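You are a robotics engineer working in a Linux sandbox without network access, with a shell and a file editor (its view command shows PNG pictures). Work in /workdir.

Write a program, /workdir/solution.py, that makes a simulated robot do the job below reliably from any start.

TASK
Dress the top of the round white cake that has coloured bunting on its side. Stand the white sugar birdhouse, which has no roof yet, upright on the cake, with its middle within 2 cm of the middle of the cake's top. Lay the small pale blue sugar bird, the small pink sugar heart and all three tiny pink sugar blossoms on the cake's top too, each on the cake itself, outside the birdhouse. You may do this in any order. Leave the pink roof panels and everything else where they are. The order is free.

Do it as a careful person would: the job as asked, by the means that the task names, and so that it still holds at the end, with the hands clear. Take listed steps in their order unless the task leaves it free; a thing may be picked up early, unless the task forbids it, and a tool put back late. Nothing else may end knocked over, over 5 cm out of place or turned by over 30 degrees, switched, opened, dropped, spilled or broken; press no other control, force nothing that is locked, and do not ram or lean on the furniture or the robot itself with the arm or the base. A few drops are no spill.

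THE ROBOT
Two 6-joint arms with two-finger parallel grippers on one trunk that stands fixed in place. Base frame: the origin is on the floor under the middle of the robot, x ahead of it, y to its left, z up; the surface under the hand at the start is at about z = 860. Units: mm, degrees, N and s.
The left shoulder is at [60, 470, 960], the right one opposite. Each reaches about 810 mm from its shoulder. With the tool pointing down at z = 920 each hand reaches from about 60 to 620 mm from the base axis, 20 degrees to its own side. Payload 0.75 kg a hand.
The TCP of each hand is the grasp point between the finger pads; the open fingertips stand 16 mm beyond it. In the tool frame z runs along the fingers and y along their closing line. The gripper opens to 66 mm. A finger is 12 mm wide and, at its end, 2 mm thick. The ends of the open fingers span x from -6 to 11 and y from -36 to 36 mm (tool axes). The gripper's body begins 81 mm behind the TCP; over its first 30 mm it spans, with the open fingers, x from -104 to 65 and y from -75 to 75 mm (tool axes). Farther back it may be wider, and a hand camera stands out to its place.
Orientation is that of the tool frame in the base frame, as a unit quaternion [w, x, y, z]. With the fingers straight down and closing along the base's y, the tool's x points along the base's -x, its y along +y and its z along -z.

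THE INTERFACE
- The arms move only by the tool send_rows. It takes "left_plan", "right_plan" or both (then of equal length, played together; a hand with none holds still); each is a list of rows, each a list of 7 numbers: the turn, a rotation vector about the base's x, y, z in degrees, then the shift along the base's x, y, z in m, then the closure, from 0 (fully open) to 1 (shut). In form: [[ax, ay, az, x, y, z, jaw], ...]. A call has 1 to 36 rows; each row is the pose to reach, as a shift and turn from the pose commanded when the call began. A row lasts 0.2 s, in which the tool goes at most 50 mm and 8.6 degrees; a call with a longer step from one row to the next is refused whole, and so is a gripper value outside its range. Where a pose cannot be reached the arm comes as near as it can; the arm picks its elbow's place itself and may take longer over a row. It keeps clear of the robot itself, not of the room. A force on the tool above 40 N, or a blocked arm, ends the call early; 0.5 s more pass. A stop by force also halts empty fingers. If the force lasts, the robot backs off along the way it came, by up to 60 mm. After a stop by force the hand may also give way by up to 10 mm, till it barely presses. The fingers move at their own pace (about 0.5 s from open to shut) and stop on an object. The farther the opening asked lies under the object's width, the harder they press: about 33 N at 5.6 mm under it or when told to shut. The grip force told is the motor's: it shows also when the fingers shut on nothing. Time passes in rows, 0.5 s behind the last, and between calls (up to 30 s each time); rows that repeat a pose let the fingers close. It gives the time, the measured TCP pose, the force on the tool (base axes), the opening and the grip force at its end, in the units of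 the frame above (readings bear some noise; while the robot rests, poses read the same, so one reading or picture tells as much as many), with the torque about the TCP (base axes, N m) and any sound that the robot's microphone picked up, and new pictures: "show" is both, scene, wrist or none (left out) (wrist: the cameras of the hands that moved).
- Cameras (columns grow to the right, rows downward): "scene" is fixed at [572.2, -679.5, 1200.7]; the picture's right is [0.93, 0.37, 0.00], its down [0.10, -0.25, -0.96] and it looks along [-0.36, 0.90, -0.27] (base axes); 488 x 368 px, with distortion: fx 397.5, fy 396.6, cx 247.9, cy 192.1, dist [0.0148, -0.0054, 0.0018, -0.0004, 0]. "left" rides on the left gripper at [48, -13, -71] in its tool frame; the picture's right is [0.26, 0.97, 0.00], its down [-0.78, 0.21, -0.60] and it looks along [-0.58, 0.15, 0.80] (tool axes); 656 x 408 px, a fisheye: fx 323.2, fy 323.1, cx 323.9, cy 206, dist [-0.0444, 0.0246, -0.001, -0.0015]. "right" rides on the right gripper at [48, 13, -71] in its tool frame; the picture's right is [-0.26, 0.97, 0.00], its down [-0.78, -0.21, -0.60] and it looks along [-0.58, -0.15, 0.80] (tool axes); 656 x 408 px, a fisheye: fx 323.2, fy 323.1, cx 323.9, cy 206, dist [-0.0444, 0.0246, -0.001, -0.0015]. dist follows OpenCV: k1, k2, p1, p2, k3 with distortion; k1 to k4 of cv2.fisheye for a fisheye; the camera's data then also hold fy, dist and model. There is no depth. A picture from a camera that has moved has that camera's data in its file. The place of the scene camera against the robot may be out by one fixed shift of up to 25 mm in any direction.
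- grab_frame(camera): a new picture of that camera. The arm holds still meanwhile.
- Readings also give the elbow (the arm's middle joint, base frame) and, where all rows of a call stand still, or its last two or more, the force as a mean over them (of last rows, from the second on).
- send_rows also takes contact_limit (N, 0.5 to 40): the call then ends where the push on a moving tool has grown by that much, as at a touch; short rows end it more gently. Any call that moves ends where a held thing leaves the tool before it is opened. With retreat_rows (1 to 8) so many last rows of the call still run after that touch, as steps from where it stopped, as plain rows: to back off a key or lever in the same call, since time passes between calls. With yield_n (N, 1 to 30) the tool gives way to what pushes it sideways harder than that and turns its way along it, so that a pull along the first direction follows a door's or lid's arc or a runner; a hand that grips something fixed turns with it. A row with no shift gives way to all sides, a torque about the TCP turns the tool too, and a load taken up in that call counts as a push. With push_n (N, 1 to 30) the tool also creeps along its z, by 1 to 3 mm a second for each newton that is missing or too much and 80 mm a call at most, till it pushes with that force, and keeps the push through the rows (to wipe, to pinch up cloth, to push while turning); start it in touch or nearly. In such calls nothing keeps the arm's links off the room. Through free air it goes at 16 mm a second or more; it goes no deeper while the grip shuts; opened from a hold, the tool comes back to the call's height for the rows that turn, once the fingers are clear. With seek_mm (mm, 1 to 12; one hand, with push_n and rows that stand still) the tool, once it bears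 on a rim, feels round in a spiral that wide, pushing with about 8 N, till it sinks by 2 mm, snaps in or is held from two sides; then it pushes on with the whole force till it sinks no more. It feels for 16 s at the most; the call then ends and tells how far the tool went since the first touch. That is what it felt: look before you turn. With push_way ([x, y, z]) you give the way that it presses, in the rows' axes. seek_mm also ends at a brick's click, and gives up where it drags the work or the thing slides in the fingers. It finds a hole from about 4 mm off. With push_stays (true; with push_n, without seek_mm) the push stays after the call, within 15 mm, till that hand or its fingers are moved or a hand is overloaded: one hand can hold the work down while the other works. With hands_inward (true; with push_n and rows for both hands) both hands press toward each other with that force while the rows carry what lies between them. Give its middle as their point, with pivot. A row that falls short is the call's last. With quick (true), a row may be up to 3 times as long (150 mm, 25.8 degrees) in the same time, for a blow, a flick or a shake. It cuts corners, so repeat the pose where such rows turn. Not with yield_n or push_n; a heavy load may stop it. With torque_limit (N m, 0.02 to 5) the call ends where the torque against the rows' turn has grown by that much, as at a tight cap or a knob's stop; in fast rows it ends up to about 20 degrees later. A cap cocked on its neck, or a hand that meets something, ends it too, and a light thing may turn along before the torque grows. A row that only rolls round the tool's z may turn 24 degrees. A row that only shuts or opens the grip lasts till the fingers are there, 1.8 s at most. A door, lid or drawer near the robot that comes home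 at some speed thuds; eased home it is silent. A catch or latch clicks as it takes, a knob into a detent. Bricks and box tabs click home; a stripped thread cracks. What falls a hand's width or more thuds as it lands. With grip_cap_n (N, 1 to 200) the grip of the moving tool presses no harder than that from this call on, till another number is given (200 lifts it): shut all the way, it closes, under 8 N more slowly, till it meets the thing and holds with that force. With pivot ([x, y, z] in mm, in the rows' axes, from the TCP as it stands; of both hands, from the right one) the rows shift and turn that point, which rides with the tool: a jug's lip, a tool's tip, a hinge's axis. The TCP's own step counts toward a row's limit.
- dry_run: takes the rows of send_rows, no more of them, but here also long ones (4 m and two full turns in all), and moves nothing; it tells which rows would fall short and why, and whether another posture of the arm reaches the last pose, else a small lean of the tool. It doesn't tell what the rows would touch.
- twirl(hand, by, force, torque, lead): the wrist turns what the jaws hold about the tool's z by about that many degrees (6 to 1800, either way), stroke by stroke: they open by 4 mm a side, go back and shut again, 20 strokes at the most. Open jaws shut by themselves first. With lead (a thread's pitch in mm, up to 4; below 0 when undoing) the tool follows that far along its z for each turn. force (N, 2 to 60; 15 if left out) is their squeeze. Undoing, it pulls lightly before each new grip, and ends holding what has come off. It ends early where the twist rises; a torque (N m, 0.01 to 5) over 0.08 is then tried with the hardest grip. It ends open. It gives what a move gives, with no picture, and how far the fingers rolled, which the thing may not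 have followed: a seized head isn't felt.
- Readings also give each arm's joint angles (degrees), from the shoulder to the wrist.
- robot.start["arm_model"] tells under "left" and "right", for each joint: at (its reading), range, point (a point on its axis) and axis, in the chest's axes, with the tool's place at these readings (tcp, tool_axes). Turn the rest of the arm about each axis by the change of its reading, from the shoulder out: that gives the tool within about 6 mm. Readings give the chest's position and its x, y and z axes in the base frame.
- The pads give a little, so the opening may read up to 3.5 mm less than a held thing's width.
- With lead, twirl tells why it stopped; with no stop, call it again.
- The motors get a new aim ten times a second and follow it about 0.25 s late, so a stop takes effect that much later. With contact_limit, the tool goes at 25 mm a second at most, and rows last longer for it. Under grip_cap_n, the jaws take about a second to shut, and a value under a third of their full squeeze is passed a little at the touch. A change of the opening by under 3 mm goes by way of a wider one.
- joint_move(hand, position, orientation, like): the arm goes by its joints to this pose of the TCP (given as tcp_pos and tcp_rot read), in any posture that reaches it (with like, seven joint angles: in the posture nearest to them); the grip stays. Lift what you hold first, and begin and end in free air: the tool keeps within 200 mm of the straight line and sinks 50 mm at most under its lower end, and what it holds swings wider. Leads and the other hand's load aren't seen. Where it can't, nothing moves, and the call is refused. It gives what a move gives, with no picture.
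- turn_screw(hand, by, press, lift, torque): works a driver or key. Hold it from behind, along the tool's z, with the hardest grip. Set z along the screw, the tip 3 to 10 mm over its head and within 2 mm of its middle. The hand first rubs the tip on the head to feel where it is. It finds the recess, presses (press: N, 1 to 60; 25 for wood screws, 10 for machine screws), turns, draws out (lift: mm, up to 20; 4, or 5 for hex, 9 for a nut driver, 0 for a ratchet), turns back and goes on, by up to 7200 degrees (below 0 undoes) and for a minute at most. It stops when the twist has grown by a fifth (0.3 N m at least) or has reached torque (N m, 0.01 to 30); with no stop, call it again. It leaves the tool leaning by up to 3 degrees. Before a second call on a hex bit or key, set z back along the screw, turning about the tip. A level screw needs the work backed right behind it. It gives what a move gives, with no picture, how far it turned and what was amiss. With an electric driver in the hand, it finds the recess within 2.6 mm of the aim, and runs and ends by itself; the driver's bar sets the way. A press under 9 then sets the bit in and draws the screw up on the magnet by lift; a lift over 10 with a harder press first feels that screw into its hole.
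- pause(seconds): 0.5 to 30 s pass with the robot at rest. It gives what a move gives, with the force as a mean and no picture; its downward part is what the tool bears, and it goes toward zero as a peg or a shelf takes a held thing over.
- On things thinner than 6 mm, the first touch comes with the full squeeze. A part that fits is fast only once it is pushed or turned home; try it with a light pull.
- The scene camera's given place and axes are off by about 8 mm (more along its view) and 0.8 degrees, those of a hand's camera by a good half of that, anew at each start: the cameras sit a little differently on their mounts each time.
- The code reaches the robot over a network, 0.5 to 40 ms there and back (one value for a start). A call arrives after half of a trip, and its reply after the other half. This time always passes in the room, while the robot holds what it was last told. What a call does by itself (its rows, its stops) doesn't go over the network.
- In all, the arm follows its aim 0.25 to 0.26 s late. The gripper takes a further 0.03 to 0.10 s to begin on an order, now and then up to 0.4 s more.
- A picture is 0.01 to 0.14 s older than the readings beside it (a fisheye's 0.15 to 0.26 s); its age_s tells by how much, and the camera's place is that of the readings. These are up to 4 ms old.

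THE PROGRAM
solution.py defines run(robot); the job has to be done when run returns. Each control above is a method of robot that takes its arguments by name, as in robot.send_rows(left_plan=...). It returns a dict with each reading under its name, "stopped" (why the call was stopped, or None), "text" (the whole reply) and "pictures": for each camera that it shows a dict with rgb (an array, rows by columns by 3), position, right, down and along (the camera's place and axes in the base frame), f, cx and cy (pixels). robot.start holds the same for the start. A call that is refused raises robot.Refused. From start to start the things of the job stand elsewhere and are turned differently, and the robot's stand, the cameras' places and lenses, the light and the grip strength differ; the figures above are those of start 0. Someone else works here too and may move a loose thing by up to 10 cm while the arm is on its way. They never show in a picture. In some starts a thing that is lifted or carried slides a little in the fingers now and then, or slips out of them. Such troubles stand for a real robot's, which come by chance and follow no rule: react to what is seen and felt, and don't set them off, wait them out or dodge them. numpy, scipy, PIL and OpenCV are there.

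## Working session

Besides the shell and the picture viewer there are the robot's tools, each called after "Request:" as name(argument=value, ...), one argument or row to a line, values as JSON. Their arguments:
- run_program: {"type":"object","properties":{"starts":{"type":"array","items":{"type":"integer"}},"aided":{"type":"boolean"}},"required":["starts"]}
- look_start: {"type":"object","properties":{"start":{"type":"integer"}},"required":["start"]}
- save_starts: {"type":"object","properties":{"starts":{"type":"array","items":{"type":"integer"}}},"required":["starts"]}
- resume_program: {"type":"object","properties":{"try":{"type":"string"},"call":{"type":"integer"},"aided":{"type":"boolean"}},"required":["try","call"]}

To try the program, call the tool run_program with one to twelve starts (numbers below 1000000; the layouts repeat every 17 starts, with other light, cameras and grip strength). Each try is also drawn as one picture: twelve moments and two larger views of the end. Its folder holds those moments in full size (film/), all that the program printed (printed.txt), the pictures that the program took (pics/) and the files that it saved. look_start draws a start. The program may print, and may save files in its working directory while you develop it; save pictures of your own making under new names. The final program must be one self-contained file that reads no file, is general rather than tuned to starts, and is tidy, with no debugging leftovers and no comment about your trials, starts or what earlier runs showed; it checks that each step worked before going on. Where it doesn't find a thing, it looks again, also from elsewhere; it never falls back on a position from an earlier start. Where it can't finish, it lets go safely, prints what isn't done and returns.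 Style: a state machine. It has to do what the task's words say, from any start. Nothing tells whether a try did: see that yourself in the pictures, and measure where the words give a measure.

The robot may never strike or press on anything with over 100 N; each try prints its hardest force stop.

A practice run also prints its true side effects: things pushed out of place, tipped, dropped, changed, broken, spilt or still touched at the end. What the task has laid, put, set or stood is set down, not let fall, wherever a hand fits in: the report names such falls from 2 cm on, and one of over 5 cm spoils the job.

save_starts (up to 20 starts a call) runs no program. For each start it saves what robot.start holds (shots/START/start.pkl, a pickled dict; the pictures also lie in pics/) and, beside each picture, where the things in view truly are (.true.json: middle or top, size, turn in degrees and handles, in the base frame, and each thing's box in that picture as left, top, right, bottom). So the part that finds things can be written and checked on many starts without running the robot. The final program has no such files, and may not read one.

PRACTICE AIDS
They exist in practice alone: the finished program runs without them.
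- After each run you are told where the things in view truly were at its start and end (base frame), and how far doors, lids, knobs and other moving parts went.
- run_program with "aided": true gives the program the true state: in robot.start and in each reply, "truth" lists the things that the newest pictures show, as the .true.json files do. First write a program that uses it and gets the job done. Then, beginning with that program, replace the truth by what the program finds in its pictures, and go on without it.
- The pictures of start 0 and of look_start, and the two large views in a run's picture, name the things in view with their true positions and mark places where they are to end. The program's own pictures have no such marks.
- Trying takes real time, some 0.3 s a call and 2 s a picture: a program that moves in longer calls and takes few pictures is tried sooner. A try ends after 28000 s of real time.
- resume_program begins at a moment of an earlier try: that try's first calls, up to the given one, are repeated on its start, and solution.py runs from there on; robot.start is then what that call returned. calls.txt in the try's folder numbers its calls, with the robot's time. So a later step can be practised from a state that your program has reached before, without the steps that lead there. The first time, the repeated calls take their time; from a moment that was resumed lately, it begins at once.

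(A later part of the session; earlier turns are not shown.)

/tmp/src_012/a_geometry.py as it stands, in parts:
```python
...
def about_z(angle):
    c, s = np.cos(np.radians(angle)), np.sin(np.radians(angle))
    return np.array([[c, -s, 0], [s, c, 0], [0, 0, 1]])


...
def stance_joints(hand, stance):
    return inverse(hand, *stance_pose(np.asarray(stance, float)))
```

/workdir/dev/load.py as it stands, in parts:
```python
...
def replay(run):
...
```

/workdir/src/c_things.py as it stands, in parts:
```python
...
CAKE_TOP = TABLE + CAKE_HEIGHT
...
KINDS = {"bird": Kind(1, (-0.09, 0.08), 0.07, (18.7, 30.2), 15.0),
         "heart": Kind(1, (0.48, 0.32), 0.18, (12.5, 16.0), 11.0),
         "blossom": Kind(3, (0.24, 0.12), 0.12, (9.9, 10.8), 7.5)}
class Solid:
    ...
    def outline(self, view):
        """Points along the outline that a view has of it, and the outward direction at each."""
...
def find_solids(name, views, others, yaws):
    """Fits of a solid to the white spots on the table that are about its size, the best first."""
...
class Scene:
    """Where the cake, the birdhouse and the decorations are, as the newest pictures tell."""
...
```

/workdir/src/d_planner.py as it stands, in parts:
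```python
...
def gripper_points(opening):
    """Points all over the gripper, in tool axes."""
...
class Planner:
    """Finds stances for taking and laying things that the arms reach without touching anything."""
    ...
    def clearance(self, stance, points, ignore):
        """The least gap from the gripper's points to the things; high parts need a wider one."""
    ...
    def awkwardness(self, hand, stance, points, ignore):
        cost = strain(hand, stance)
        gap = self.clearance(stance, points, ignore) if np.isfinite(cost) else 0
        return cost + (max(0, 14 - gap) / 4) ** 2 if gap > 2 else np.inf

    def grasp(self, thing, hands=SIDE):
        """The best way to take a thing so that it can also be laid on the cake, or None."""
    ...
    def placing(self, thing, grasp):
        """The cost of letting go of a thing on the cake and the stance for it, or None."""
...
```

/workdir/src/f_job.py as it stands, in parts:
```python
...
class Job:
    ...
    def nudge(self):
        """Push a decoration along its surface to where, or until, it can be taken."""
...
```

```bash
cd /workdir && cat src/f_job.py; cat /tmp/t7.py; cat dev/load.py; cat dev/rec.py
```

```text
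# ------------------------------------------------------------------ the job

# Stances of the left hand; the right hand's are their mirror images.
PARK = (200, 430, 1100, 0, 0)
SURVEY = ((280, 290, 1080, 10, 0), (400, 320, 1030, -70, 10), (440, 170, 1030, -120, 0),
          (330, 90, 1050, 40, 0), (260, 130, 1050, -30, 12))
LOOKOUTS = ((300, 200, 1020, -90, 0), (400, 120, 1020, 0, 0), (470, 260, 1020, -40, 0),
            (370, 230, 1020, 60, 0), (240, 80, 1020, -60, 0), (470, 110, 1010, -90, 8),
            (330, 370, 1020, -20, 0), (250, 250, 1020, -130, 0))
PIECE_GRIP, HOUSE_GRIP = 6.0, 12.0      # N
MOST_ATTEMPTS = {"bird": 10, "heart": 10, "blossom": 20, "birdhouse": 6}
MOST_STEPS = 500


def mirrored(hand, stance):
    return np.array(stance, float) * [1, SIDE[hand], 1, SIDE[hand], 1]


class Job:
    """The state machine. Each state is a method that returns the next state, or None at the end."""

    def __init__(self, robot):
        self.robot = robot
        self.arms = {hand: Arm(robot, hand) for hand in SIDE}
        self.arm = None                     # the one at work; the other is parked
        self.calibration = self.scene = self.planner = None
        self.thing = self.plan = None       # what is being fetched, and by which grasp or nudge
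        self.held_width = 0.0
        self.attempts = Counter()           # by the things' names
        self.misses = Counter()             # likewise, grasps that failed in a row
        self.lookouts = []                  # not yet tried in the present search
        self.viewpoints = []                # likewise, for the look at the finished cake
        self.touched = 0.0                  # when the hand last let go of something

    def run(self):
        state, failed_in_a_row = self.survey, 0
        for _ in range(MOST_STEPS):
            DBG(state.__name__, self.thing and self.thing.name, self.arm and self.arm.stance.round())
            try:
                state, failed_in_a_row = state(), 0
            except (Interrupted, self.robot.Refused) as trouble:
                print(f"{state.__name__}: {trouble}")
                failed_in_a_row += 1
                state = self.recover if failed_in_a_row < 4 else None
            if state is None:
                break
        undone = self.undone(self.touched)
        print("Not done, or not seen done: " + ", ".join(undone) if undone else "The cake is dressed.")

    # -------------------------------------------------------------- helpers

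    def use(self, hand):
        if self.arm is not None and self.arm.hand != hand:
            self.travel(mirrored(self.arm.hand, PARK))
        self.arm = self.arms[hand]

    def travel(self, goal, look=False):
        """Go to a stance over everything that stands in the way, and take a picture there."""
        arm, loaded = self.arm, self.scene.load is not None
        route = self.planner.route(arm.hand, arm.stance, goal, max(arm.opening, arm.aimed_opening),
                                   self.plan.hang if loaded else 0)
        arm.go(*route[:2], speed=18 if loaded else 24, show=look and len(route) == 2)
        if len(route) > 2:
            arm.go(goal, speed=10, show=look)
        if loaded:
            self.follow_load()
        if look:
            self.scene.notice(self.calibration.view(arm.hand, arm.reply))

    def rise(self, by, speed=8):
        self.arm.go(raised(self.arm.hand, self.arm.stance, self.arm.stance[2] + by), speed=speed)

    def safe_height(self):
        """From where on the fingers may open and move freely."""
        house = self.scene.house
        return HEADROOM + (CAKE_TOP + HOUSE_SIZE[2] if house is None or on_cake(house) else CAKE_TOP)

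    def look_from(self, hand, stance):
        """Take a picture from a stance, or from the safe height over it, with the fingers open."""
        self.use(hand)
        if self.arm.stance[2] < self.safe_height():
            self.rise(self.safe_height() - self.arm.stance[2], speed=20)
        self.arm.aimed_opening = FULL_OPENING
        self.travel(raised(hand, stance, max(stance[2], self.safe_height())), look=True)

    def look_at(self, hand, stance, rise):
        """Look at a stance's pinch point, from some way back along the fingers."""
        rise = max(rise, self.safe_height() - stance[2])
        back = rise * np.tan(np.radians(stance[4])) * heading(stance[3])
        self.look_from(hand, stance + np.r_[-back, rise, 0, 0])

    def cake_viewpoints(self, hand):
        """Stances from which the birdhouse on the cake stands out against the table."""
        middle = self.scene.cake.place
        yaws = [bearing(middle - shoulder(hand)) + swing for swing in (0, -50, 50)]
        return [(hand, stance_at(hand, np.r_[middle[:2] - 90 * heading(yaw), 1060], yaw, 8))
                for yaw in yaws]

    def new_search(self, around):
        lookouts = [(hand, mirrored(hand, stance)) for hand in SIDE for stance in SURVEY[1:] + LOOKOUTS]
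        self.viewpoints = self.cake_viewpoints("left") + self.cake_viewpoints("right")
        self.lookouts = sorted(lookouts + self.viewpoints, key=lambda lookout: norm(
            lookout[1][:2] + 20 * heading(lookout[1][3]) - around[:2]))

    def holding(self):
        return self.scene.load is not None and abs(self.arm.opening / self.held_width - 1) < 0.3

    def follow_load(self):
        if not self.holding():
            raise Interrupted(f"the {self.thing.name} has left the fingers")
        if self.thing is self.scene.house:
            self.thing.place = self.arm.pinch()[0] - self.plan.height * UP
            self.thing.yaw = self.arm.stance[3]

    def things(self):
        return [thing for thing in self.scene.pieces + [self.scene.house]
                if thing and thing is not self.scene.load]

    def seen_again(self, within):
        """The thing being fetched as the newest picture shows it, or None."""
        near = [thing for thing in self.things() if thing.name == self.thing.name
                and thing.seen == self.scene.clock and norm(thing.place - self.thing.place) < within]
        return min(near, key=lambda thing: norm(thing.place - self.thing.place), default=None)

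    def undone(self, seen_after=-1.0):
        wanted = Counter({name: kind.count for name, kind in KINDS.items()}, birdhouse=1)
        if self.scene:
            wanted -= Counter(thing.name for thing in self.things()
                              if thing.seen > seen_after and self.planner.in_place(thing))
        return list(wanted.elements())

    def grasp_of(self, thing, hands=SIDE):
        """A grasp, unless a decoration has twice escaped one as it lies."""
        hopeless = isinstance(thing, Piece) and self.misses[thing.name] >= 2
        return None if hopeless else self.planner.grasp(thing, hands)

    def replan(self, thing):
        """Plan anew for the hand at work, with the thing as it is seen now."""
        if thing is None or self.scene.house is None:
            raise Interrupted(f"the {self.thing.name} or the birdhouse has been moved")
        self.thing = thing
        if self.planner.in_place(thing):
            return self.choose
        plan = self.grasp_of(thing, [self.arm.hand])
        if plan is None and isinstance(self.plan, Nudge):
            plan = self.planner.nudge(thing, [self.arm.hand])
        if plan is None:
            raise Interrupted(f"the {thing.name} can't be taken as it is")
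        self.plan = plan
        return self.align

    # -------------------------------------------------------------- states

    def survey(self):
        """Look over the table with both hands, calibrate, and find the cake and the things."""
        views = []
        for hand, arm in self.arms.items():
            arm.jump(mirrored(hand, PARK))
        for stances in (SURVEY, LOOKOUTS[:4]):
            for hand, arm in self.arms.items():
                for stance in stances:
                    arm.go(mirrored(hand, stance), show=True)
                    views.append(View(hand, arm.reply))
                arm.go(mirrored(hand, PARK))
            self.calibration = Calibration(views)
            cake = next((fit for fit in find_solids("cake", views, [], (0,))
                         if fit.support > 0.4 and has_bunting(fit, views)), None)
            DBG("agreement", [self.calibration.agreement(hand) for hand in SIDE], self.calibration.offsets)
            if cake and min(map(self.calibration.agreement, SIDE)) > 100:
                break
        else:
            print("The cake wasn't found, or the pictures of the table don't agree.")
            return None
        self.scene = Scene(cake, views)
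        self.planner = Planner(self.scene)
        for hand, arm in self.arms.items():
            arm.offsets = self.calibration.offsets[hand]
            arm.jump(mirrored(hand, PARK))
        self.new_search(cake.place)
        return self.choose

    def choose(self):
        """Pick the next thing to fetch: the decorations, largest first, and then the birdhouse."""
        scene, planner = self.scene, self.planner
        DBG("   pieces", [(p.name, p.place.round().tolist(), int(p.flat)) for p in scene.pieces], "house", scene.house and scene.house.place, "cake", scene.cake.place)
        wanted = [name for name in self.undone() if self.attempts[name] < MOST_ATTEMPTS[name]]
        if not wanted:
            return self.inspect
        if scene.house is None:
            return self.search
        pieces = [piece for piece in scene.pieces if piece.name in wanted and not planner.in_place(piece)]
        pieces.sort(key=lambda piece: (list(KINDS).index(piece.name), -piece.place[1]))
        away_from_house = [piece for piece in pieces if norm(piece.place - scene.house.place) > 95]
        unfound = Counter(wanted) - Counter(thing.name for thing in pieces + [scene.house])
        house_due = "birdhouse" in wanted and not (unfound and self.lookouts)
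        house = [scene.house] if house_due and not planner.in_place(scene.house) else []
        for plan_for, things in ((self.grasp_of, pieces), (planner.nudge, away_from_house),
                                 (self.grasp_of, house), (planner.nudge, pieces)):
            for thing in things:
                plan = plan_for(thing)
                if plan:
                    self.thing, self.plan = thing, plan
                    self.attempts[thing.name] += 1
                    return self.approach
        return self.search

    def search(self):
        """Look from one more place for what is missing."""
        if not self.lookouts:
            return self.inspect
        self.look_from(*self.lookouts.pop(0))
        return self.choose

    def approach(self):
        """See from a safe height that the thing is still where it was."""
        self.look_at(self.plan.hand, self.plan.stance, 60 + self.plan.depth)
        unrefuted = self.thing if self.thing in self.scene.pieces else None
        return self.replan(self.seen_again(30) or unrefuted)

    def align(self):
        """Hover just over the thing and measure it once more."""
        arm, plan, before = self.arm, self.plan, self.thing
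        arm.grip(plan.opening)
        self.travel(raised(arm.hand, plan.stance, plan.stance[2] + 22 + plan.depth), look=True)
        thing = self.seen_again(14)
        if thing is None:
            self.scene.forget(before)
            raise Interrupted(f"the {before.name} isn't under the hand")
        self.thing = thing
        plan.stance[:3] += thing.place - before.place
        DBG("   moved", thing.place - before.place, plan.stance, type(plan).__name__, getattr(plan, "stroke", ""), "gap", self.planner.clearance(plan.stance, gripper_points(plan.opening), thing).round(1))
        if self.planner.clearance(plan.stance, gripper_points(plan.opening), thing) < 1:
            raise Interrupted(f"there is no room around the {thing.name}")
        if isinstance(thing, Piece) and thing.flat != before.flat:
            raise Interrupted(f"the {thing.name} doesn't lie as it seemed to")
        return self.nudge if isinstance(plan, Nudge) else self.take

    def sink_to_surface(self, stance):
        self.arm.lower(stance, (14, 9, 5))
        self.arm.touch(stance[2], 3)

    def draw_back(self, height):
        """Rise from what the hand has touched, and take up a known aim again."""
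        self.touched = self.arm.reply["clock"]
        self.rise(height - self.arm.stance[2])
        self.arm.jump(self.arm.stance)

    def nudge(self):
        """Push a decoration along its surface to where, or until, it can be taken."""
        arm, plan = self.arm, self.plan
        self.sink_to_surface(plan.stance)
        self.scene.forget(self.thing)
        self.misses[self.thing.name] = 0
        arm.go(arm.stance + plan.stroke, speed=4, **pressing(1))
        DBG("   nudged", arm.pinch()[0] - arm.stance[:3], arm.reply[arm.hand + "_wrist_force"])
        arm.go(arm.stance - 0.1 * plan.stroke + [0, 0, 3, 0, 0])
        self.draw_back(plan.stance[2] + 30)
        self.new_search(arm.stance)
        self.look_at(arm.hand, plan.stance + plan.stroke, 60)
        return self.choose

    def take(self):
        """Sink around the thing, down to the surface for a decoration, close on it and lift it."""
        arm, grasp, thing = self.arm, self.plan, self.thing
        if isinstance(thing, Piece):
            self.sink_to_surface(grasp.stance)
            arm.close(PIECE_GRIP, **pressing(1))
            least = KINDS[thing.name].span
        else:
            arm.lower(grasp.stance, (grasp.depth + 10, grasp.depth / 2, 4, 0))
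            arm.close(HOUSE_GRIP)
            least = grasp.width - 5
        self.held_width = arm.opening
        self.misses[thing.name] += 1
        DBG("   width", arm.opening, round(grasp.width, 1), arm.pinch()[0] - grasp.stance[:3])
        if not least < arm.opening < grasp.width + 1.5:
            raise Interrupted(f"the fingers missed the {thing.name}")
        self.scene.lift(thing)
        self.rise(15, speed=6)
        self.follow_load()
        self.misses[thing.name] = 0
        return self.carry

    def carry(self):
        """Bring the thing over its place on the cake, and look at the cake from there."""
        goal = self.planner.placing(self.thing, self.plan)[1]
        if goal is not None:
            self.travel(self.hovering(goal), look=True)
        return self.lay

    def hovering(self, goal):
        return raised(self.arm.hand, goal, goal[2] - self.plan.height + self.plan.hang + HEADROOM)

    def lay(self):
        """Lower the load until it bears and let go; put it back if the cake has no place for it."""
        arm, grasp, thing = self.arm, self.plan, self.thing
        hopeful = self.scene.house and self.attempts[thing.name] <= MOST_ATTEMPTS[thing.name]
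        goal = self.planner.placing(thing, grasp)[1] if hopeful else None
        goal = grasp.stance if goal is None else goal
        DBG("   lay", goal, self.arm.opening)
        self.travel(self.hovering(goal))
        if isinstance(thing, Piece):
            arm.lower(goal, (10, 6))
            arm.touch(goal[2], 3)
        else:
            arm.lower(goal, grasp.hang - grasp.height + np.array([9, 4]))
            arm.touch(goal[2], 5)
        self.follow_load()
        place = np.r_[arm.pinch()[0][:2], round(goal[2] - grasp.height)]
        arm.grip(min(max(grasp.opening - 4 - grasp.width, 8) + arm.opening, FULL_OPENING))
        self.scene.release(place, grasp.outline @ about_z(goal[3])[:2, :2].T)
        self.draw_back(goal[2] + grasp.depth + 25)
        return self.verify

    def verify(self):
        """Look at what was set down: a decoration from straight above, and from aside if need be."""
        self.new_search(self.thing.place)
        if isinstance(self.thing, Piece) or not on_cake(self.thing):
            self.look_at(self.arm.hand, np.r_[self.arm.stance[:4], 0], 35)
        for viewpoint in self.cake_viewpoints(self.arm.hand):
            if self.scene.clock > self.touched and self.seen_again(20):
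                return self.choose
            self.look_from(*viewpoint)
        print(f"The {self.thing.name} is hard to see where it was set down.")
        return self.choose

    def inspect(self):
        """See each thing on the cake once more after the last one was let go."""
        unseen = [thing for thing in self.things() if on_cake(thing) and thing.seen < self.touched]
        if not unseen or not self.viewpoints:
            return self.finish
        self.viewpoints.sort(key=lambda point: norm(point[1][:2] - unseen[0].place[:2]))
        self.look_from(*self.viewpoints.pop(0))
        return self.choose

    def recover(self):
        """After trouble: keep a thing that is still held, else open; rise and look."""
        if self.arm is None:
            return self.survey if self.scene is None else self.choose
        arm, holding = self.arm, self.holding()
        if not holding:
            self.scene.lose(arm.stance[2])
            if arm.aimed_opening == 0:
                arm.grip(self.plan.opening)
        spot = arm.stance
        self.rise(max(10, self.safe_height() + (self.plan.hang if holding else 0) - spot[2]), speed=12)
        arm.jump(arm.stance)
        if holding:
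            self.attempts[self.thing.name] += 1
            return self.carry
        self.new_search(spot)
        self.look_at(arm.hand, arm.stance, 50)
        return self.choose

    def finish(self):
        if self.arm is not None:
            self.travel(mirrored(self.arm.hand, PARK))
        return None


def run(robot):
    Job(robot).run()
exec(open('/workdir/dev/load.py').read())
for run in sys.argv[1:]:
    L,V,C=replay(run);V=V[:10]
    S=Scene(find_solids('cake',V,[],(0,))[0],V);P=Planner(S)
    print(run,'cake',S.cake.place[:2].round(),'house',S.house.place[:2].round(),round(S.house.support,2))
    todo=sorted(S.pieces,key=lambda p:-np.ptp(p.outline,axis=0).sum())+[S.house]
    for th in todo+todo:
        if th.place[2]>900: continue
        t=time.time();g=P.grasp(th)
        if g is None:
            n=P.nudge(th) if th is not S.house else None
            print('   NONE',th.name,th.place,n and (n.hand,n.stance,n.stroke[:2]),'t %.1f'%(time.time()-t))
            continue
        pl=P.placing(th,g)
        if g.cost>4 or th is S.house: print('   %-8s %-5s'%(th.name,g.hand),g.stance.round(),'w %.1f cost %.1f gap %.0f'%(g.width,g.cost,P.clearance(g.stance,gripper_points(g.opening),th)),'->',(pl-np.r_[S.cake.place,0,0]).round(),'gap %.0f q2 %.0f t %.1f'%(P.clearance(pl,gripper_points(g.opening),th),stance_joints(g.hand,pl)[2],time.time()-t))
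        if th is not S.house:
            th.place=pl[:3];th.outline=g.outline@about_z(pl[3])[:2,:2].T
        else: th.place=np.r_[pl[:2],CAKE_TOP];th.yaw=pl[3]
import sys,pickle,time,glob,json,os
STAT=STAT2=DBG=DBG2=lambda *a,**k:None
for f in sorted(glob.glob('/workdir/src/[a-e]_*.py')): exec(compile(open(f).read(),f,'exec'))
np.set_printoptions(precision=2,suppress=True,linewidth=200)
def views_of(run):
    L=pickle.load(open(f'/workdir/runs/{run}/log.pkl','rb'))
    V=[]
    for n,k,o in L[1:]:
        for h in SIDE:
            if h in (o.get('pictures') or {}): V.append(View(h,o))
    return L,V
def truth_of(s):
    T={}
    for f in glob.glob(f'/workdir/shots/{s%17}/pics/*.true.json')+glob.glob(f'/workdir/shots/{s%17}/*.true.json'):
        j=json.load(open(f))
        for o in (j if isinstance(j,list) else j.get('things',j)):
            T[(o['name'],tuple(np.round(o.get('centre') or o.get('top'))))]=o
    return list(T.values())
def truth_of(s):
    T={}
    for f in glob.glob(f'/workdir/shots/{s%17}/pics/*.true.json'):
        for o in json.load(open(f))['things']:
            if o['name'].startswith(('sugar b','sugar h','display cake')): T[(o['name'],tuple(np.round(o.get('centre') or o.get('top'))))]=o
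    return list(T.values())
def calibrated(s):
    L,V=views_of(f'006_start{s}')
    off,mounts,P=pickle.load(open(f'/tmp/cal{s}.pkl','rb'))
    for v,p in zip(V,P): v.place,v.axes,v.slack=p; v.mask_fingers(mounts[v.hand])
    return V
def sheet(ims,cols,name,scale=1):
    ims=list(ims)
    while len(ims)%cols: ims.append(np.zeros_like(ims[0]))
    im=np.vstack([np.hstack(ims[i:i+cols]) for i in range(0,len(ims),cols)])
    if scale!=1: im=cv2.resize(im,None,fx=scale,fy=scale,interpolation=cv2.INTER_AREA if scale<1 else cv2.INTER_NEAREST)
    cv2.imwrite(name,np.ascontiguousarray(im[...,::-1]))
STARTS=(0,2,3,5,6,7,9,13,14,15)
def replay(run):
    L,V=views_of(run);f=f'/tmp/cal_{run}.pkl'
    if os.path.exists(f):
        C=Calibration.__new__(Calibration);C.offsets,C.mounts,sl=pickle.load(open(f,'rb'))
        for v,s in zip(V,sl): v.slack=s
    else:
        C=Calibration(V[:10]);pickle.dump((C.offsets,C.mounts,[v.slack for v in V[:10]]),open(f,'wb'))
    for v in V: v.mask_fingers(C.mounts[v.hand]);C.locate(v)
    return L,V,C


import pickle as _pk, sys as _sys
class _Rec:
    def __init__(s, r): s._r = r; s.start = r.start; s.Refused = r.Refused; s.log = [('start', {}, r.start)]; s.pics = 0
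    def __getattr__(s, n):
        def f(**k):
            o = getattr(s._r, n)(**k); s.log.append((n, k, o))
            if o.get('pictures'): print(f'   [pic {s.pics} call {len(s.log)-1} t {o["clock"]}]'); s.pics += 1
            return o
        return f
_run = run
def run(robot):
    np.set_printoptions(precision=2, suppress=True, linewidth=200)
    r = _Rec(robot); out = _sys.stdout; _sys.stdout = open('log.txt', 'w')
    try: _run(r)
    finally:
        _sys.stdout.close(); _sys.stdout = out
        _pk.dump(r.log, open('log.pkl', 'wb'))
        print(open('log.txt').read().splitlines()[-1])
```

```bash
cd /workdir && cat > /tmp/t7.py <<'E'
exec(open('/workdir/dev/load.py').read())
for run in sys.argv[1:]:
    L,V,C=replay(run);V=V[:10]
    S=Scene(find_solids('cake',V,[],(0,))[0],V);P=Planner(S)
    print(run,'cake',S.cake.place[:2].round(),'house',S.house.place[:2].round(),round(S.house.support,2))
    todo=sorted(S.pieces,key=lambda p:(list(KINDS).index(p.name),-p.place[1]))+[S.house]
    for th in todo+todo:
        if th.place[2]>900: continue
        t=time.time();g=P.grasp(th)
        if g is None:
            n=P.nudge(th) if th is not S.house else None
            print('   NONE',th.name,th.place,n and (n.hand,n.stance,n.stroke[:2]),'t %.1f'%(time.time()-t))
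            continue
        dt=time.time()-t
        c,pl=P.placing(th,g)
        gc=P.awkwardness(g.hand,g.stance,gripper_points(g.opening),th)
        if gc>3 or c>4 or th is S.house or dt>3: print('   %-8s %-5s'%(th.name,g.hand),g.stance.round(),'w %.1f awk %.1f gap %.0f'%(g.width,gc,P.clearance(g.stance,gripper_points(g.opening),th)),'->',(pl-np.r_[S.cake.place,0,0]).round(),'cost %.1f gap %.0f q2 %.0f t %.1f'%(c,P.clearance(pl,gripper_points(g.opening),th),stance_joints(g.hand,pl)[2],dt))
        if th is not S.house:
            th.place=pl[:3].copy();th.outline=g.outline@about_z(pl[3])[:2,:2].T
        else: th.place=np.r_[pl[:2],CAKE_TOP];th.yaw=pl[3]
E
(python /tmp/t7.py 012_start{2,3,5,14,15,13,7,10,17} > /tmp/o1.txt 2>&1 &  python /tmp/t7.py 012_start{23,18,25} 009_start{1,4,8,9,11,12,16} > /tmp/o2.txt 2>&1; wait); cat /tmp/o1.txt /tmp/o2.txt
```

```text
012_start2 cake [346.   1.] house [484. -69.] 0.88
   birdhouse right [484. -69. 916.  -0.  21.] w 45.0 awk 2.3 gap 8 -> [  0.   0. 156.  55.  21.] cost 0.6 gap 60 q2 62 t 0.1
012_start3 cake [346.  49.] house [380. -84.] 0.91
   birdhouse right [380. -84. 882. 180.  31.] w 45.0 awk 8.2 gap 5 -> [  0.   0. 122.  60.  31.] cost 0.8 gap 18 q2 68 t 0.1
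012_start5 cake [337.  -1.] house [ 396. -161.] 0.86
   birdhouse right [ 396. -161.  882.  179.   21.] w 45.0 awk 1.2 gap 34 -> [  0.   0. 122.  60.  21.] cost 0.5 gap 18 q2 71 t 0.4
012_start14 cake [342.  -4.] house [ 475. -199.] 0.91
   birdhouse right [ 475. -199.  882.    0.   21.] w 45.0 awk 0.1 gap 60 -> [  0.   0. 122.  55.  21.] cost 0.4 gap 18 q2 70 t 0.2
012_start15 cake [344.  -1.] house [ 454. -306.] 0.87
   NONE bird [373.16 108.28 860.  ] ('left', array([349.1 , 108.28, 860.  , -90.  ,  15.  ]), array([35.,  0.])) t 0.3
   birdhouse right [ 454. -306.  882.   -1.   21.] w 45.0 awk 0.1 gap 60 -> [  0.   0. 122.  60.  21.] cost 0.5 gap 20 q2 69 t 0.2
   NONE bird [373.16 108.28 860.  ] ('left', array([349.1 , 108.28, 860.  , -90.  ,  26.  ]), array([35.,  0.])) t 0.7
012_start13 cake [341.  -2.] house [ 482. -165.] 0.83
   NONE blossom [ 415.79 -113.88  860.  ] None t 5.1
   birdhouse right [ 482. -165.  882.    1.   21.] w 45.0 awk 0.1 gap 40 -> [  0.   0. 122.  60.  21.] cost 0.4 gap 18 q2 70 t 0.2
   blossom  right [ 416. -114.  860.   80.   21.] w 10.3 awk 0.2 gap 16 -> [-40. -29. 100.  40.  21.] cost 17.7 gap 0 q2 86 t 3.1
012_start7 cake [339.  -3.] house [ 455. -155.] 0.81
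   NONE blossom [ 433.2  -109.51  860.  ] None t 4.8
   birdhouse right [ 455. -155.  882.   -1.   21.] w 45.0 awk 0.2 gap 17 -> [  0.   0. 122.  65.  21.] cost 0.5 gap 18 q2 71 t 0.2
   blossom  right [ 433. -110.  860.   90.   26.] w 11.9 awk 0.3 gap 34 -> [-24. -42. 100.  60.  26.] cost 8.1 gap 5 q2 94 t 2.8
012_start10 cake [343.  -5.] house [ 357. -237.] 0.91
   birdhouse right [ 357. -237.  882.   -0.   21.] w 45.0 awk 0.2 gap 60 -> [  0.   0. 122.  55.  21.] cost 0.4 gap 18 q2 70 t 0.4
012_start17 cake [344.  -1.] house [ 334. -240.] 0.91
   birdhouse right [ 334. -240.  882.   -0.   21.] w 45.0 awk 0.2 gap 60 -> [  0.   0. 122.  55.  21.] cost 0.5 gap 18 q2 69 t 0.2
012_start23 cake [344.   1.] house [ 437. -150.] 0.83
   birdhouse right [ 437. -150.  882.  179.   21.] w 45.0 awk 1.3 gap 46 -> [  0.   0. 122.  65.  21.] cost 0.8 gap 18 q2 68 t 0.4
012_start18 cake [347.  50.] house [ 395. -236.] 0.91
   birdhouse right [ 395. -236.  882.    0.   31.] w 45.0 awk 0.3 gap 60 -> [  0.   0. 122.  60.  31.] cost 0.6 gap 18 q2 68 t 0.5
012_start25 cake [340.  -1.] house [ 442. -260.] 0.86
   blossom  right [ 411. -150.  860.  -40.    0.] w 10.2 awk 0.4 gap 14 -> [-48. -10. 100.  80.   0.] cost 5.6 gap 16 q2 55 t 1.6
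   birdhouse right [ 442. -260.  882.   -1.   21.] w 45.0 awk 0.1 gap 60 -> [  0.   0. 122.  65.  21.] cost 0.7 gap 18 q2 70 t 0.3
009_start1 cake [347.  50.] house [ 395. -236.] 0.89
   blossom  right [ 303. -180.  860.   20.   15.] w 10.4 awk 0.1 gap 20 -> [ 15. -47. 100.  40.  15.] cost 5.7 gap 15 q2 58 t 3.8
   birdhouse right [ 395. -236.  882.   -0.   31.] w 45.0 awk 0.3 gap 60 -> [  0.   0. 122.  55.  31.] cost 0.9 gap 18 q2 67 t 0.5
009_start4 cake [345.  -0.] house [ 446. -317.] 0.86
   birdhouse right [ 446. -317.  882.   -1.   21.] w 45.0 awk 0.1 gap 60 -> [  0.   0. 122.  60.  21.] cost 0.6 gap 18 q2 69 t 0.2
009_start8 cake [341.  -2.] house [ 443. -260.] 0.88
   birdhouse right [ 443. -260.  882.   -1.   21.] w 45.0 awk 0.1 gap 60 -> [  0.   0. 122.  60.  21.] cost 0.4 gap 18 q2 70 t 0.3
009_start9 cake [391.  -0.] house [550. -99.] 0.89
   birdhouse right [550. -99. 882.  -1.  26.] w 45.0 awk 0.4 gap 12 -> [  0.   0. 122.  50.  26.] cost 1.1 gap 18 q2 67 t 0.1
009_start11 cake [341.  -2.] house [ 437. -268.] 0.87
   birdhouse right [ 437. -268.  882.   -0.   21.] w 45.0 awk 0.1 gap 60 -> [  0.   0. 122.  60.  21.] cost 0.4 gap 18 q2 70 t 0.2
009_start12 cake [342.   2.] house [ 434. -134.] 0.86
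   birdhouse right [ 434. -134.  882.  179.   21.] w 45.0 awk 1.7 gap 37 -> [  0.   0. 122.  65.  21.] cost 0.8 gap 18 q2 69 t 0.3
009_start16 cake [339.   1.] house [ 422. -305.] 0.87
   birdhouse right [ 422. -305.  882.   -1.   21.] w 45.0 awk 0.1 gap 60 -> [  0.   0. 122.  55.  21.] cost 0.5 gap 18 q2 69 t 0.3
```

Request:
run_program(
  starts=[14,18,10],
)

```text
start 14: the program ran to its end; ended at 476 s after 202 calls; force stops 0; side effects: none; picture: runs/015_start14/film.png
truly, at the start (base frame, mm): sugar bird middle [507.0, 89.0, 862.0], turned -56.0 degrees; display cake top top [340.0, 0.0, 960.0], turned -90.0 degrees; sugar blossom middle [290.0, 287.0, 862.0], turned -159.0 degrees; sugar heart middle [518.0, 207.0, 861.0], turned 90.0 degrees; sugar birdhouse middle [475.0, -194.0, 905.0], turned 0.0 degrees; display cake middle [340.0, 0.0, 910.0], turned -90.0 degrees; kitchen scale tare button middle [524.0, 680.0, 879.0], slid to -0.0 (shut 0.0, open 2.0); dried paste offcut middle [541.0, 624.0, 862.0], turned -55.0 degrees; gum paste ball middle [600.0, 530.0, 884.0]; kitchen scale middle [610.0, 735.0, 869.0], turned -90.0 degrees
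truly, at the end (base frame, mm): sugar bird middle [296.0, 16.0, 962.0], turned -77.0 degrees; display cake top top [340.0, 0.0, 960.0], turned -90.0 degrees; sugar blossom middle [373.0, -31.0, 962.0], turned -120.0 degrees; sugar blossom middle [315.0, -43.0, 962.0], turned 180.0 degrees; sugar blossom middle [368.0, 42.0, 962.0], turned -144.0 degrees; sugar heart middle [388.0, 2.0, 961.0], turned -69.0 degrees; sugar birdhouse middle [338.0, -5.0, 1005.0], turned 65.0 degrees
truly, parts that move: kitchen scale tare button slides from 0 (shut) to 2 (open) mm: -0 at the start, -0 to -0 on the way, -0 at the end; plunger button slides from 0 (shut) to 5 (open) mm: -0 at the start, -0 to -0 on the way, -0 at the end; turntable plate turns from 0 (shut) to 360 (open) degrees: -0 at the start, -0 to -0 on the way, -0 at the end
The cake is dressed.

start 18: the program ran to its end; ended at 449 s after 186 calls; force stops 0; side effects: none; picture: runs/015_start18/film.png
truly, at the start (base frame, mm): sugar bird middle [363.0, 326.0, 862.0], turned 58.0 degrees; display cake top top [340.0, 50.0, 960.0], turned -90.0 degrees; sugar blossom middle [235.0, -180.0, 862.0], turned 166.0 degrees; sugar blossom middle [296.0, -180.0, 862.0], turned -172.0 degrees; sugar blossom middle [409.0, 167.0, 862.0], turned 37.0 degrees; sugar heart middle [332.0, 160.0, 861.0], turned 104.0 degrees; sugar birdhouse middle [387.0, -236.0, 905.0], turned 0.0 degrees; display cake middle [340.0, 50.0, 910.0], turned -90.0 degrees; sugar roof panel middle [642.0, -103.0, 877.0], turned -84.0 degrees
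truly, at the end (base frame, mm): sugar bird middle [295.0, 54.0, 962.0], turned -76.0 degrees; sugar blossom middle [317.0, 11.0, 962.0], turned -100.0 degrees; sugar blossom middle [318.0, 89.0, 962.0], turned 77.0 degrees; sugar heart middle [387.0, 25.0, 961.0], turned 117.0 degrees; sugar birdhouse middle [358.0, 62.0, 1005.0], turned 54.0 degrees
truly, parts that move: plunger button slides from 0 (shut) to 5 (open) mm: -0 at the start, -0 to -0 on the way, -0 at the end; turntable plate turns from 0 (shut) to 360 (open) degrees: -0 at the start, -0 to -0 on the way, -0 at the end
Not done, or not seen done: birdhouse

start 10: the program ran to its end; ended at 450 s after 181 calls; force stops 0; side effects: none; picture: runs/015_start10/film.png
truly, at the start (base frame, mm): sugar bird middle [455.0, 281.0, 862.0], turned -100.0 degrees; display cake top top [340.0, 0.0, 960.0], turned -90.0 degrees; sugar blossom middle [281.0, -134.0, 862.0], turned -126.0 degrees; sugar blossom middle [413.0, -279.0, 862.0], turned -19.0 degrees; sugar blossom middle [401.0, 311.0, 862.0], turned -22.0 degrees; sugar heart middle [456.0, 87.0, 861.0], turned -51.0 degrees; sugar birdhouse middle [355.0, -233.0, 905.0], turned 0.0 degrees; display cake middle [340.0, 0.0, 910.0], turned -90.0 degrees; drying pad middle [635.0, 195.0, 869.0], turned -94.0 degrees; sugar disc middle [660.0, 197.0, 876.0], turned -90.0 degrees
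truly, at the end (base frame, mm): sugar bird middle [301.0, 35.0, 962.0], turned 108.0 degrees; display cake top top [340.0, 1.0, 960.0], turned -90.0 degrees; sugar blossom middle [317.0, -41.0, 962.0], turned -140.0 degrees; sugar blossom middle [365.0, 47.0, 962.0], turned -28.0 degrees; sugar blossom middle [389.0, 0.0, 962.0], turned -59.0 degrees; sugar heart middle [373.0, -38.0, 961.0], turned -74.0 degrees; sugar birdhouse middle [340.0, -1.0, 1005.0], turned 67.0 degrees
truly, parts that move: plunger button slides from 0 (shut) to 5 (open) mm: -0 at the start, -0 to -0 on the way, -0 at the end; turntable plate turns from 0 (shut) to 360 (open) degrees: -0 at the start, -0 to -0 on the way, -0 at the end; kitchen scale tare button slides from 0 (shut) to 2 (open) mm: -0 at the start, -0 to -0 on the way, -0 at the end
The cake is dressed.
```

```bash
cd /workdir && grep -n -E '^[a-z_]+: |width|^(nudge|recover|search)|hard to' runs/015_start18/log.txt | head -40; grep -n 'birdhouse' runs/015_start18/log.txt | head -3; tail -n 150 runs/015_start18/log.txt | cut -c1-220
```

```text
40:   width 17.3 19.5 [-0.48 -0.11  1.83]
70:   width 12.9 12.9 [1.12 0.7  0.76]
100:   width 9.6 9.8 [0.27 0.09 1.39]
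132:   width 9.6 10.4 [-0.52  0.68  0.67]
163:   width 9.3 10.4 [-1.59  1.59  0.48]
192:   width 45.2 45.0 [ 0.14  0.17 -0.13]
218:approach: the birdhouse or the birdhouse has been moved
219:recover birdhouse [ 364.  115. 1111. -130.   15.]
227:approach: the birdhouse or the birdhouse has been moved
228:recover birdhouse [ 364.  116. 1111. -130.   15.]
236:approach: the birdhouse or the birdhouse has been moved
237:recover birdhouse [ 364.  116. 1111. -130.   15.]
245:approach: the birdhouse or the birdhouse has been moved
246:recover birdhouse [ 364.  117. 1111. -130.   15.]
254:approach: the birdhouse or the birdhouse has been moved
255:recover birdhouse [ 364.  116. 1111. -130.   15.]
178:approach birdhouse [ 308.  -22. 1020.   80.    0.]
181:align birdhouse [ 317. -236. 1011.   -0.   31.]
185:take birdhouse [ 394. -236.  973.   -2.   31.]
   house fit [  46.82 -284.21    0.  ] 0 62 0.84
align blossom [ 221. -219.  977.   60.   21.]
   [pic 23 call 91 t 234.6]
   house fit [  47.12 -283.27    0.  ] -2 34 0.74
   moved [-0.84  0.51  0.  ] [ 240.83 -182.93  860.     60.     15.  ] Grasp  gap 35.1
take blossom [ 242. -183.  882.   60.   15.]
   lower 14 [-0.07  0.67  1.73] 7.1
   lower 9 [-0.54  0.43 -0.5 ] 7.7
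   lower 5 [-0.83  0.93  0.07] 6.9
   touch 3 2.1 [-1.04  0.44  0.07] 7.0 238.9
   touch 2 0.7 [-1.05  1.05  0.07] 13.0 239.8
   touch 2 0.7 [-1.05  0.95  0.07] 7.4 240.8
   close 9.6 7.5 [-0.53  0.64  0.07] 6.6 244.7
   close 9.6 6.7 [-0.52  0.68  0.08] 7.8 245.7
   width 9.6 10.4 [-0.52  0.68  0.67]
carry blossom [ 241. -183.  876.   60.   15.]
   [pic 24 call 101 t 253.4]
   house fit [  46.82 -284.21    0.  ] 0 0 0.0
lay blossom [372.   4. 977.  40.  15.]
   lay [372.02   3.8  960.    40.    15.  ] 9.6
   lower 10 [ 0.69 -0.43 -1.48] 6.8
   lower 6 [0.8  0.12 1.03] 7.0
   touch 4 1.0 [2.23 1.78 1.03] 17.2 258.4
   touch 2 1.1 [2.12 1.56 1.03] -0.5 259.4
verify blossom [372.   4. 985.  40.  15.]
   [pic 25 call 110 t 266.7]
   house fit [  47.07 -283.72    0.  ] 1 109 0.9
choose blossom [ 342.  -41. 1020.   40.    0.]
   pieces [('blossom', [302.0, -183.0, 860.0], 1), ('bird', [300.0, 54.0, 960.0], 1), ('heart', [391.0, 24.0, 960.0], 1), ('blossom', [325.0, 88.0, 960.0], 1), ('blossom', [374.0, 5.0, 960.0], 1)] house [ 394.78 -236.55 
approach blossom [ 342.  -41. 1020.   40.    0.]
   [pic 26 call 111 t 272.1]
   house fit [  46.39 -283.72    0.  ] 0 75 0.86
align blossom [ 272. -194.  977.   20.   15.]
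   [pic 27 call 114 t 282.2]
   house fit [  46.39 -283.72    0.  ] 0 0 0.0
   moved [-0.82  0.27  0.  ] [ 301.21 -181.17  860.     20.     15.  ] Grasp  gap 20.4
take blossom [ 302. -181.  882.   20.   15.]
   lower 14 [0.7  0.4  0.95] 7.3
   lower 9 [-0.38 -0.23  0.98] 6.5
   lower 5 [-0.94  0.98 -0.33] 6.8
   touch 3 1.7 [-1.17  0.7  -0.33] 6.7 286.3
   touch 2 0.4 [-0.87  0.93 -0.33] 13.7 287.3
   touch 2 0.4 [-0.87  0.93 -0.33] 6.3 288.2
   close 9.3 13.2 [-1.59  1.59 -0.21] 5.6 291.9
   close 9.3 13.6 [-1.59  1.59 -0.21] 8.3 292.9
   width 9.3 10.4 [-1.59  1.59  0.48]
carry blossom [ 301. -181.  876.   20.   15.]
   [pic 28 call 124 t 300.0]
   house fit [  46.89 -283.12    0.  ] 0 0 0.0
lay blossom [323.   5. 977.  80.  15.]
   lay [322.7    4.14 960.    80.    15.  ] 9.2
   lower 10 [-0.33  0.04 -2.12] 6.5
   lower 6 [-1.13  0.45 -0.45] 1.0
   touch 3 1.1 [-0.8   1.66 -0.45] 12.0 305.1
   touch 2 1.3 [-0.36  2.41 -0.45] 9.8 306.0
verify blossom [323.   4. 985.  80.  15.]
   [pic 29 call 133 t 313.1]
   house fit [  46.01 -285.1     0.  ] 0 0 0.0
choose blossom [ 308.  -22. 1020.   80.    0.]
   pieces [('bird', [299.0, 54.0, 960.0], 1), ('heart', [392.0, 25.0, 960.0], 1), ('blossom', [325.0, 87.0, 960.0], 1), ('blossom', [375.0, 7.0, 960.0], 1), ('blossom', [324.0, 10.0, 960.0], 1)] house [ 394.1  -236.55  8
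approach birdhouse [ 308.  -22. 1020.   80.    0.]
   [pic 30 call 134 t 319.6]
   house fit [  45.67 -284.77    0.  ] -2 82 0.87
align birdhouse [ 317. -236. 1011.   -0.   31.]
   [pic 31 call 137 t 324.8]
   house fit [  44.09 -284.6     0.  ] 3 62 0.84
   moved [-1.59  0.17  0.  ] [ 392.17 -236.04  882.     -1.67   31.  ] Grasp  gap 60.0
take birdhouse [ 394. -236.  973.   -2.   31.]
   lower 79.0 [-1.01  0.93  0.43] 7.0
   lower 34.5 [-0.69  2.26  0.68] 6.4
   lower 4 [-0.69 -0.18 -0.19] 7.4
   lower 0 [-0.48  0.34  0.38] 6.5
   close 45.2 9.6 [ 0.04  0.17 -0.13] 3.5 334.0
   close 45.2 10.0 [ 0.14  0.17 -0.13] 3.4 334.9
   width 45.2 45.0 [ 0.14  0.17 -0.13]
carry birdhouse [ 392. -236.  897.   -2.   31.]
   [pic 32 call 145 t 343.9]
lay birdhouse [ 348.   49. 1059.   55.   31.]
   lay [348.08  48.56 982.    55.    31.  ] 45.2
   lower 69.0 [ 3.32 -2.01 -0.8 ] 7.7
   lower 64.0 [ 2.51 -0.27 -5.52] 7.2
   touch 13 31.6 [ 2.37 -0.72 -5.52] 11.3 350.7
   touch 8 29.1 [ 4.71 -1.6  -5.52] 12.5 353.3
   touch 7 28.7 [ 4.69 -2.08 -5.52] 10.4 355.3
   touch 7 28.4 [ 4.49 -2.48 -5.52] 5.2 357.2
   touch 4 27.2 [ 5.73 -1.87 -5.52] 13.4 358.6
   touch 7 26.5 [ 5.97 -1.03 -5.52] 15.8 360.5
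   touch 7 26.4 [ 5.78 -0.98 -5.52] 15.6 362.4
   touch 4 26.5 [ 5.57 -1.13 -5.52] 9.0 363.8
   touch 4 26.4 [ 5.48 -1.31 -5.52] 13.5 365.1
verify birdhouse [ 348.   49. 1076.   55.   31.]
   [pic 33 call 161 t 373.5]
   house fit [  6.04   0.35 100.  ] 55 15 0.44
   [pic 34 call 162 t 377.8]
   house fit [ 17.41  13.97 100.  ] 50 26 0.68
choose birdhouse [ 245.   -5. 1068.   11.    8.]
   pieces [('bird', [299.0, 53.0, 960.0], 1), ('heart', [392.0, 23.0, 960.0], 1), ('blossom', [323.0, 87.0, 960.0], 1), ('blossom', [373.0, 6.0, 960.0], 1), ('blossom', [322.0, 11.0, 960.0], 1)] house [364.88  61.6  960.
approach birdhouse [ 245.   -5. 1068.   11.    8.]
   [pic 35 call 164 t 391.6]
   house fit [ 17.41  13.97 100.  ] 50 0 0.0
approach: the birdhouse or the birdhouse has been moved
recover birdhouse [ 364.  115. 1111. -130.   15.]
   [pic 36 call 167 t 396.0]
   house fit [ 17.5   14.39 100.  ] 50 5 0.29
choose birdhouse [ 336.  166. 1171. -130.   15.]
   pieces [('bird', [299.0, 55.0, 960.0], 1), ('heart', [392.0, 25.0, 960.0], 1), ('blossom', [325.0, 91.0, 960.0], 1), ('blossom', [374.0, 7.0, 960.0], 1), ('blossom', [323.0, 12.0, 960.0], 1)] house [365.36  62.71 960.
approach birdhouse [ 336.  166. 1171. -130.   15.]
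   [pic 37 call 168 t 399.5]
   house fit [ 17.41  13.97 100.  ] 50 0 0.0
approach: the birdhouse or the birdhouse has been moved
recover birdhouse [ 364.  116. 1111. -130.   15.]
   [pic 38 call 171 t 403.9]
   house fit [ 17.51  14.45 100.  ] 50 6 0.33
choose birdhouse [ 337.  167. 1171. -130.   15.]
   pieces [('bird', [299.0, 56.0, 960.0], 1), ('heart', [392.0, 24.0, 960.0], 1), ('blossom', [325.0, 90.0, 960.0], 1), ('blossom', [374.0, 7.0, 960.0], 1), ('blossom', [322.0, 11.0, 960.0], 1)] house [365.23  62.52 960.
approach birdhouse [ 337.  167. 1171. -130.   15.]
   [pic 39 call 172 t 406.9]
   house fit [ 17.41  13.97 100.  ] 50 0 0.0
approach: the birdhouse or the birdhouse has been moved
recover birdhouse [ 364.  116. 1111. -130.   15.]
   [pic 40 call 175 t 411.4]
   house fit [ 17.19  14.51 100.  ] 50 6 0.33
choose birdhouse [ 337.  167. 1171. -130.   15.]
   pieces [('bird', [299.0, 56.0, 960.0], 1), ('heart', [392.0, 25.0, 960.0], 1), ('blossom', [325.0, 91.0, 960.0], 1), ('blossom', [374.0, 7.0, 960.0], 1), ('blossom', [323.0, 12.0, 960.0], 1)] house [365.33  62.81 960.
approach birdhouse [ 337.  167. 1171. -130.   15.]
   [pic 41 call 176 t 414.8]
   house fit [ 17.41  13.97 100.  ] 50 0 0.0
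approach: the birdhouse or the birdhouse has been moved
recover birdhouse [ 364.  117. 1111. -130.   15.]
   [pic 42 call 179 t 419.4]
   house fit [ 17.46  14.21 100.  ] 50 6 0.33
choose birdhouse [ 337.  167. 1171. -130.   15.]
   pieces [('bird', [299.0, 55.0, 960.0], 1), ('heart', [392.0, 25.0, 960.0], 1), ('blossom', [325.0, 90.0, 960.0], 1), ('blossom', [373.0, 7.0, 960.0], 1), ('blossom', [322.0, 12.0, 960.0], 1)] house [365.16  62.76 960.
approach birdhouse [ 337.  167. 1171. -130.   15.]
   [pic 43 call 180 t 422.9]
   house fit [ 17.41  13.97 100.  ] 50 0 0.0
approach: the birdhouse or the birdhouse has been moved
recover birdhouse [ 364.  116. 1111. -130.   15.]
   [pic 44 call 183 t 427.5]
   house fit [ 17.21  14.63 100.  ] 50 6 0.33
choose birdhouse [ 336.  167. 1171. -130.   15.]
   pieces [('bird', [300.0, 55.0, 960.0], 1), ('heart', [392.0, 24.0, 960.0], 1), ('blossom', [325.0, 90.0, 960.0], 1), ('blossom', [374.0, 7.0, 960.0], 1), ('blossom', [323.0, 11.0, 960.0], 1)] house [365.41  62.25 960.
inspect birdhouse [ 336.  167. 1171. -130.   15.]
   [pic 45 call 185 t 441.8]
   house fit [ 16.05  17.61 100.  ] 54 46 0.78
choose birdhouse [ 356.  -68. 1068.  111.    8.]
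   pieces [('bird', [300.0, 54.0, 960.0], 1), ('heart', [393.0, 24.0, 960.0], 1), ('blossom', [326.0, 90.0, 960.0], 1), ('blossom', [376.0, 5.0, 960.0], 1), ('blossom', [325.0, 10.0, 960.0], 1)] house [364.76  66.13 960.
inspect birdhouse [ 356.  -68. 1068.  111.    8.]
finish birdhouse [ 356.  -68. 1068.  111.    8.]
Not done, or not seen done: birdhouse
```

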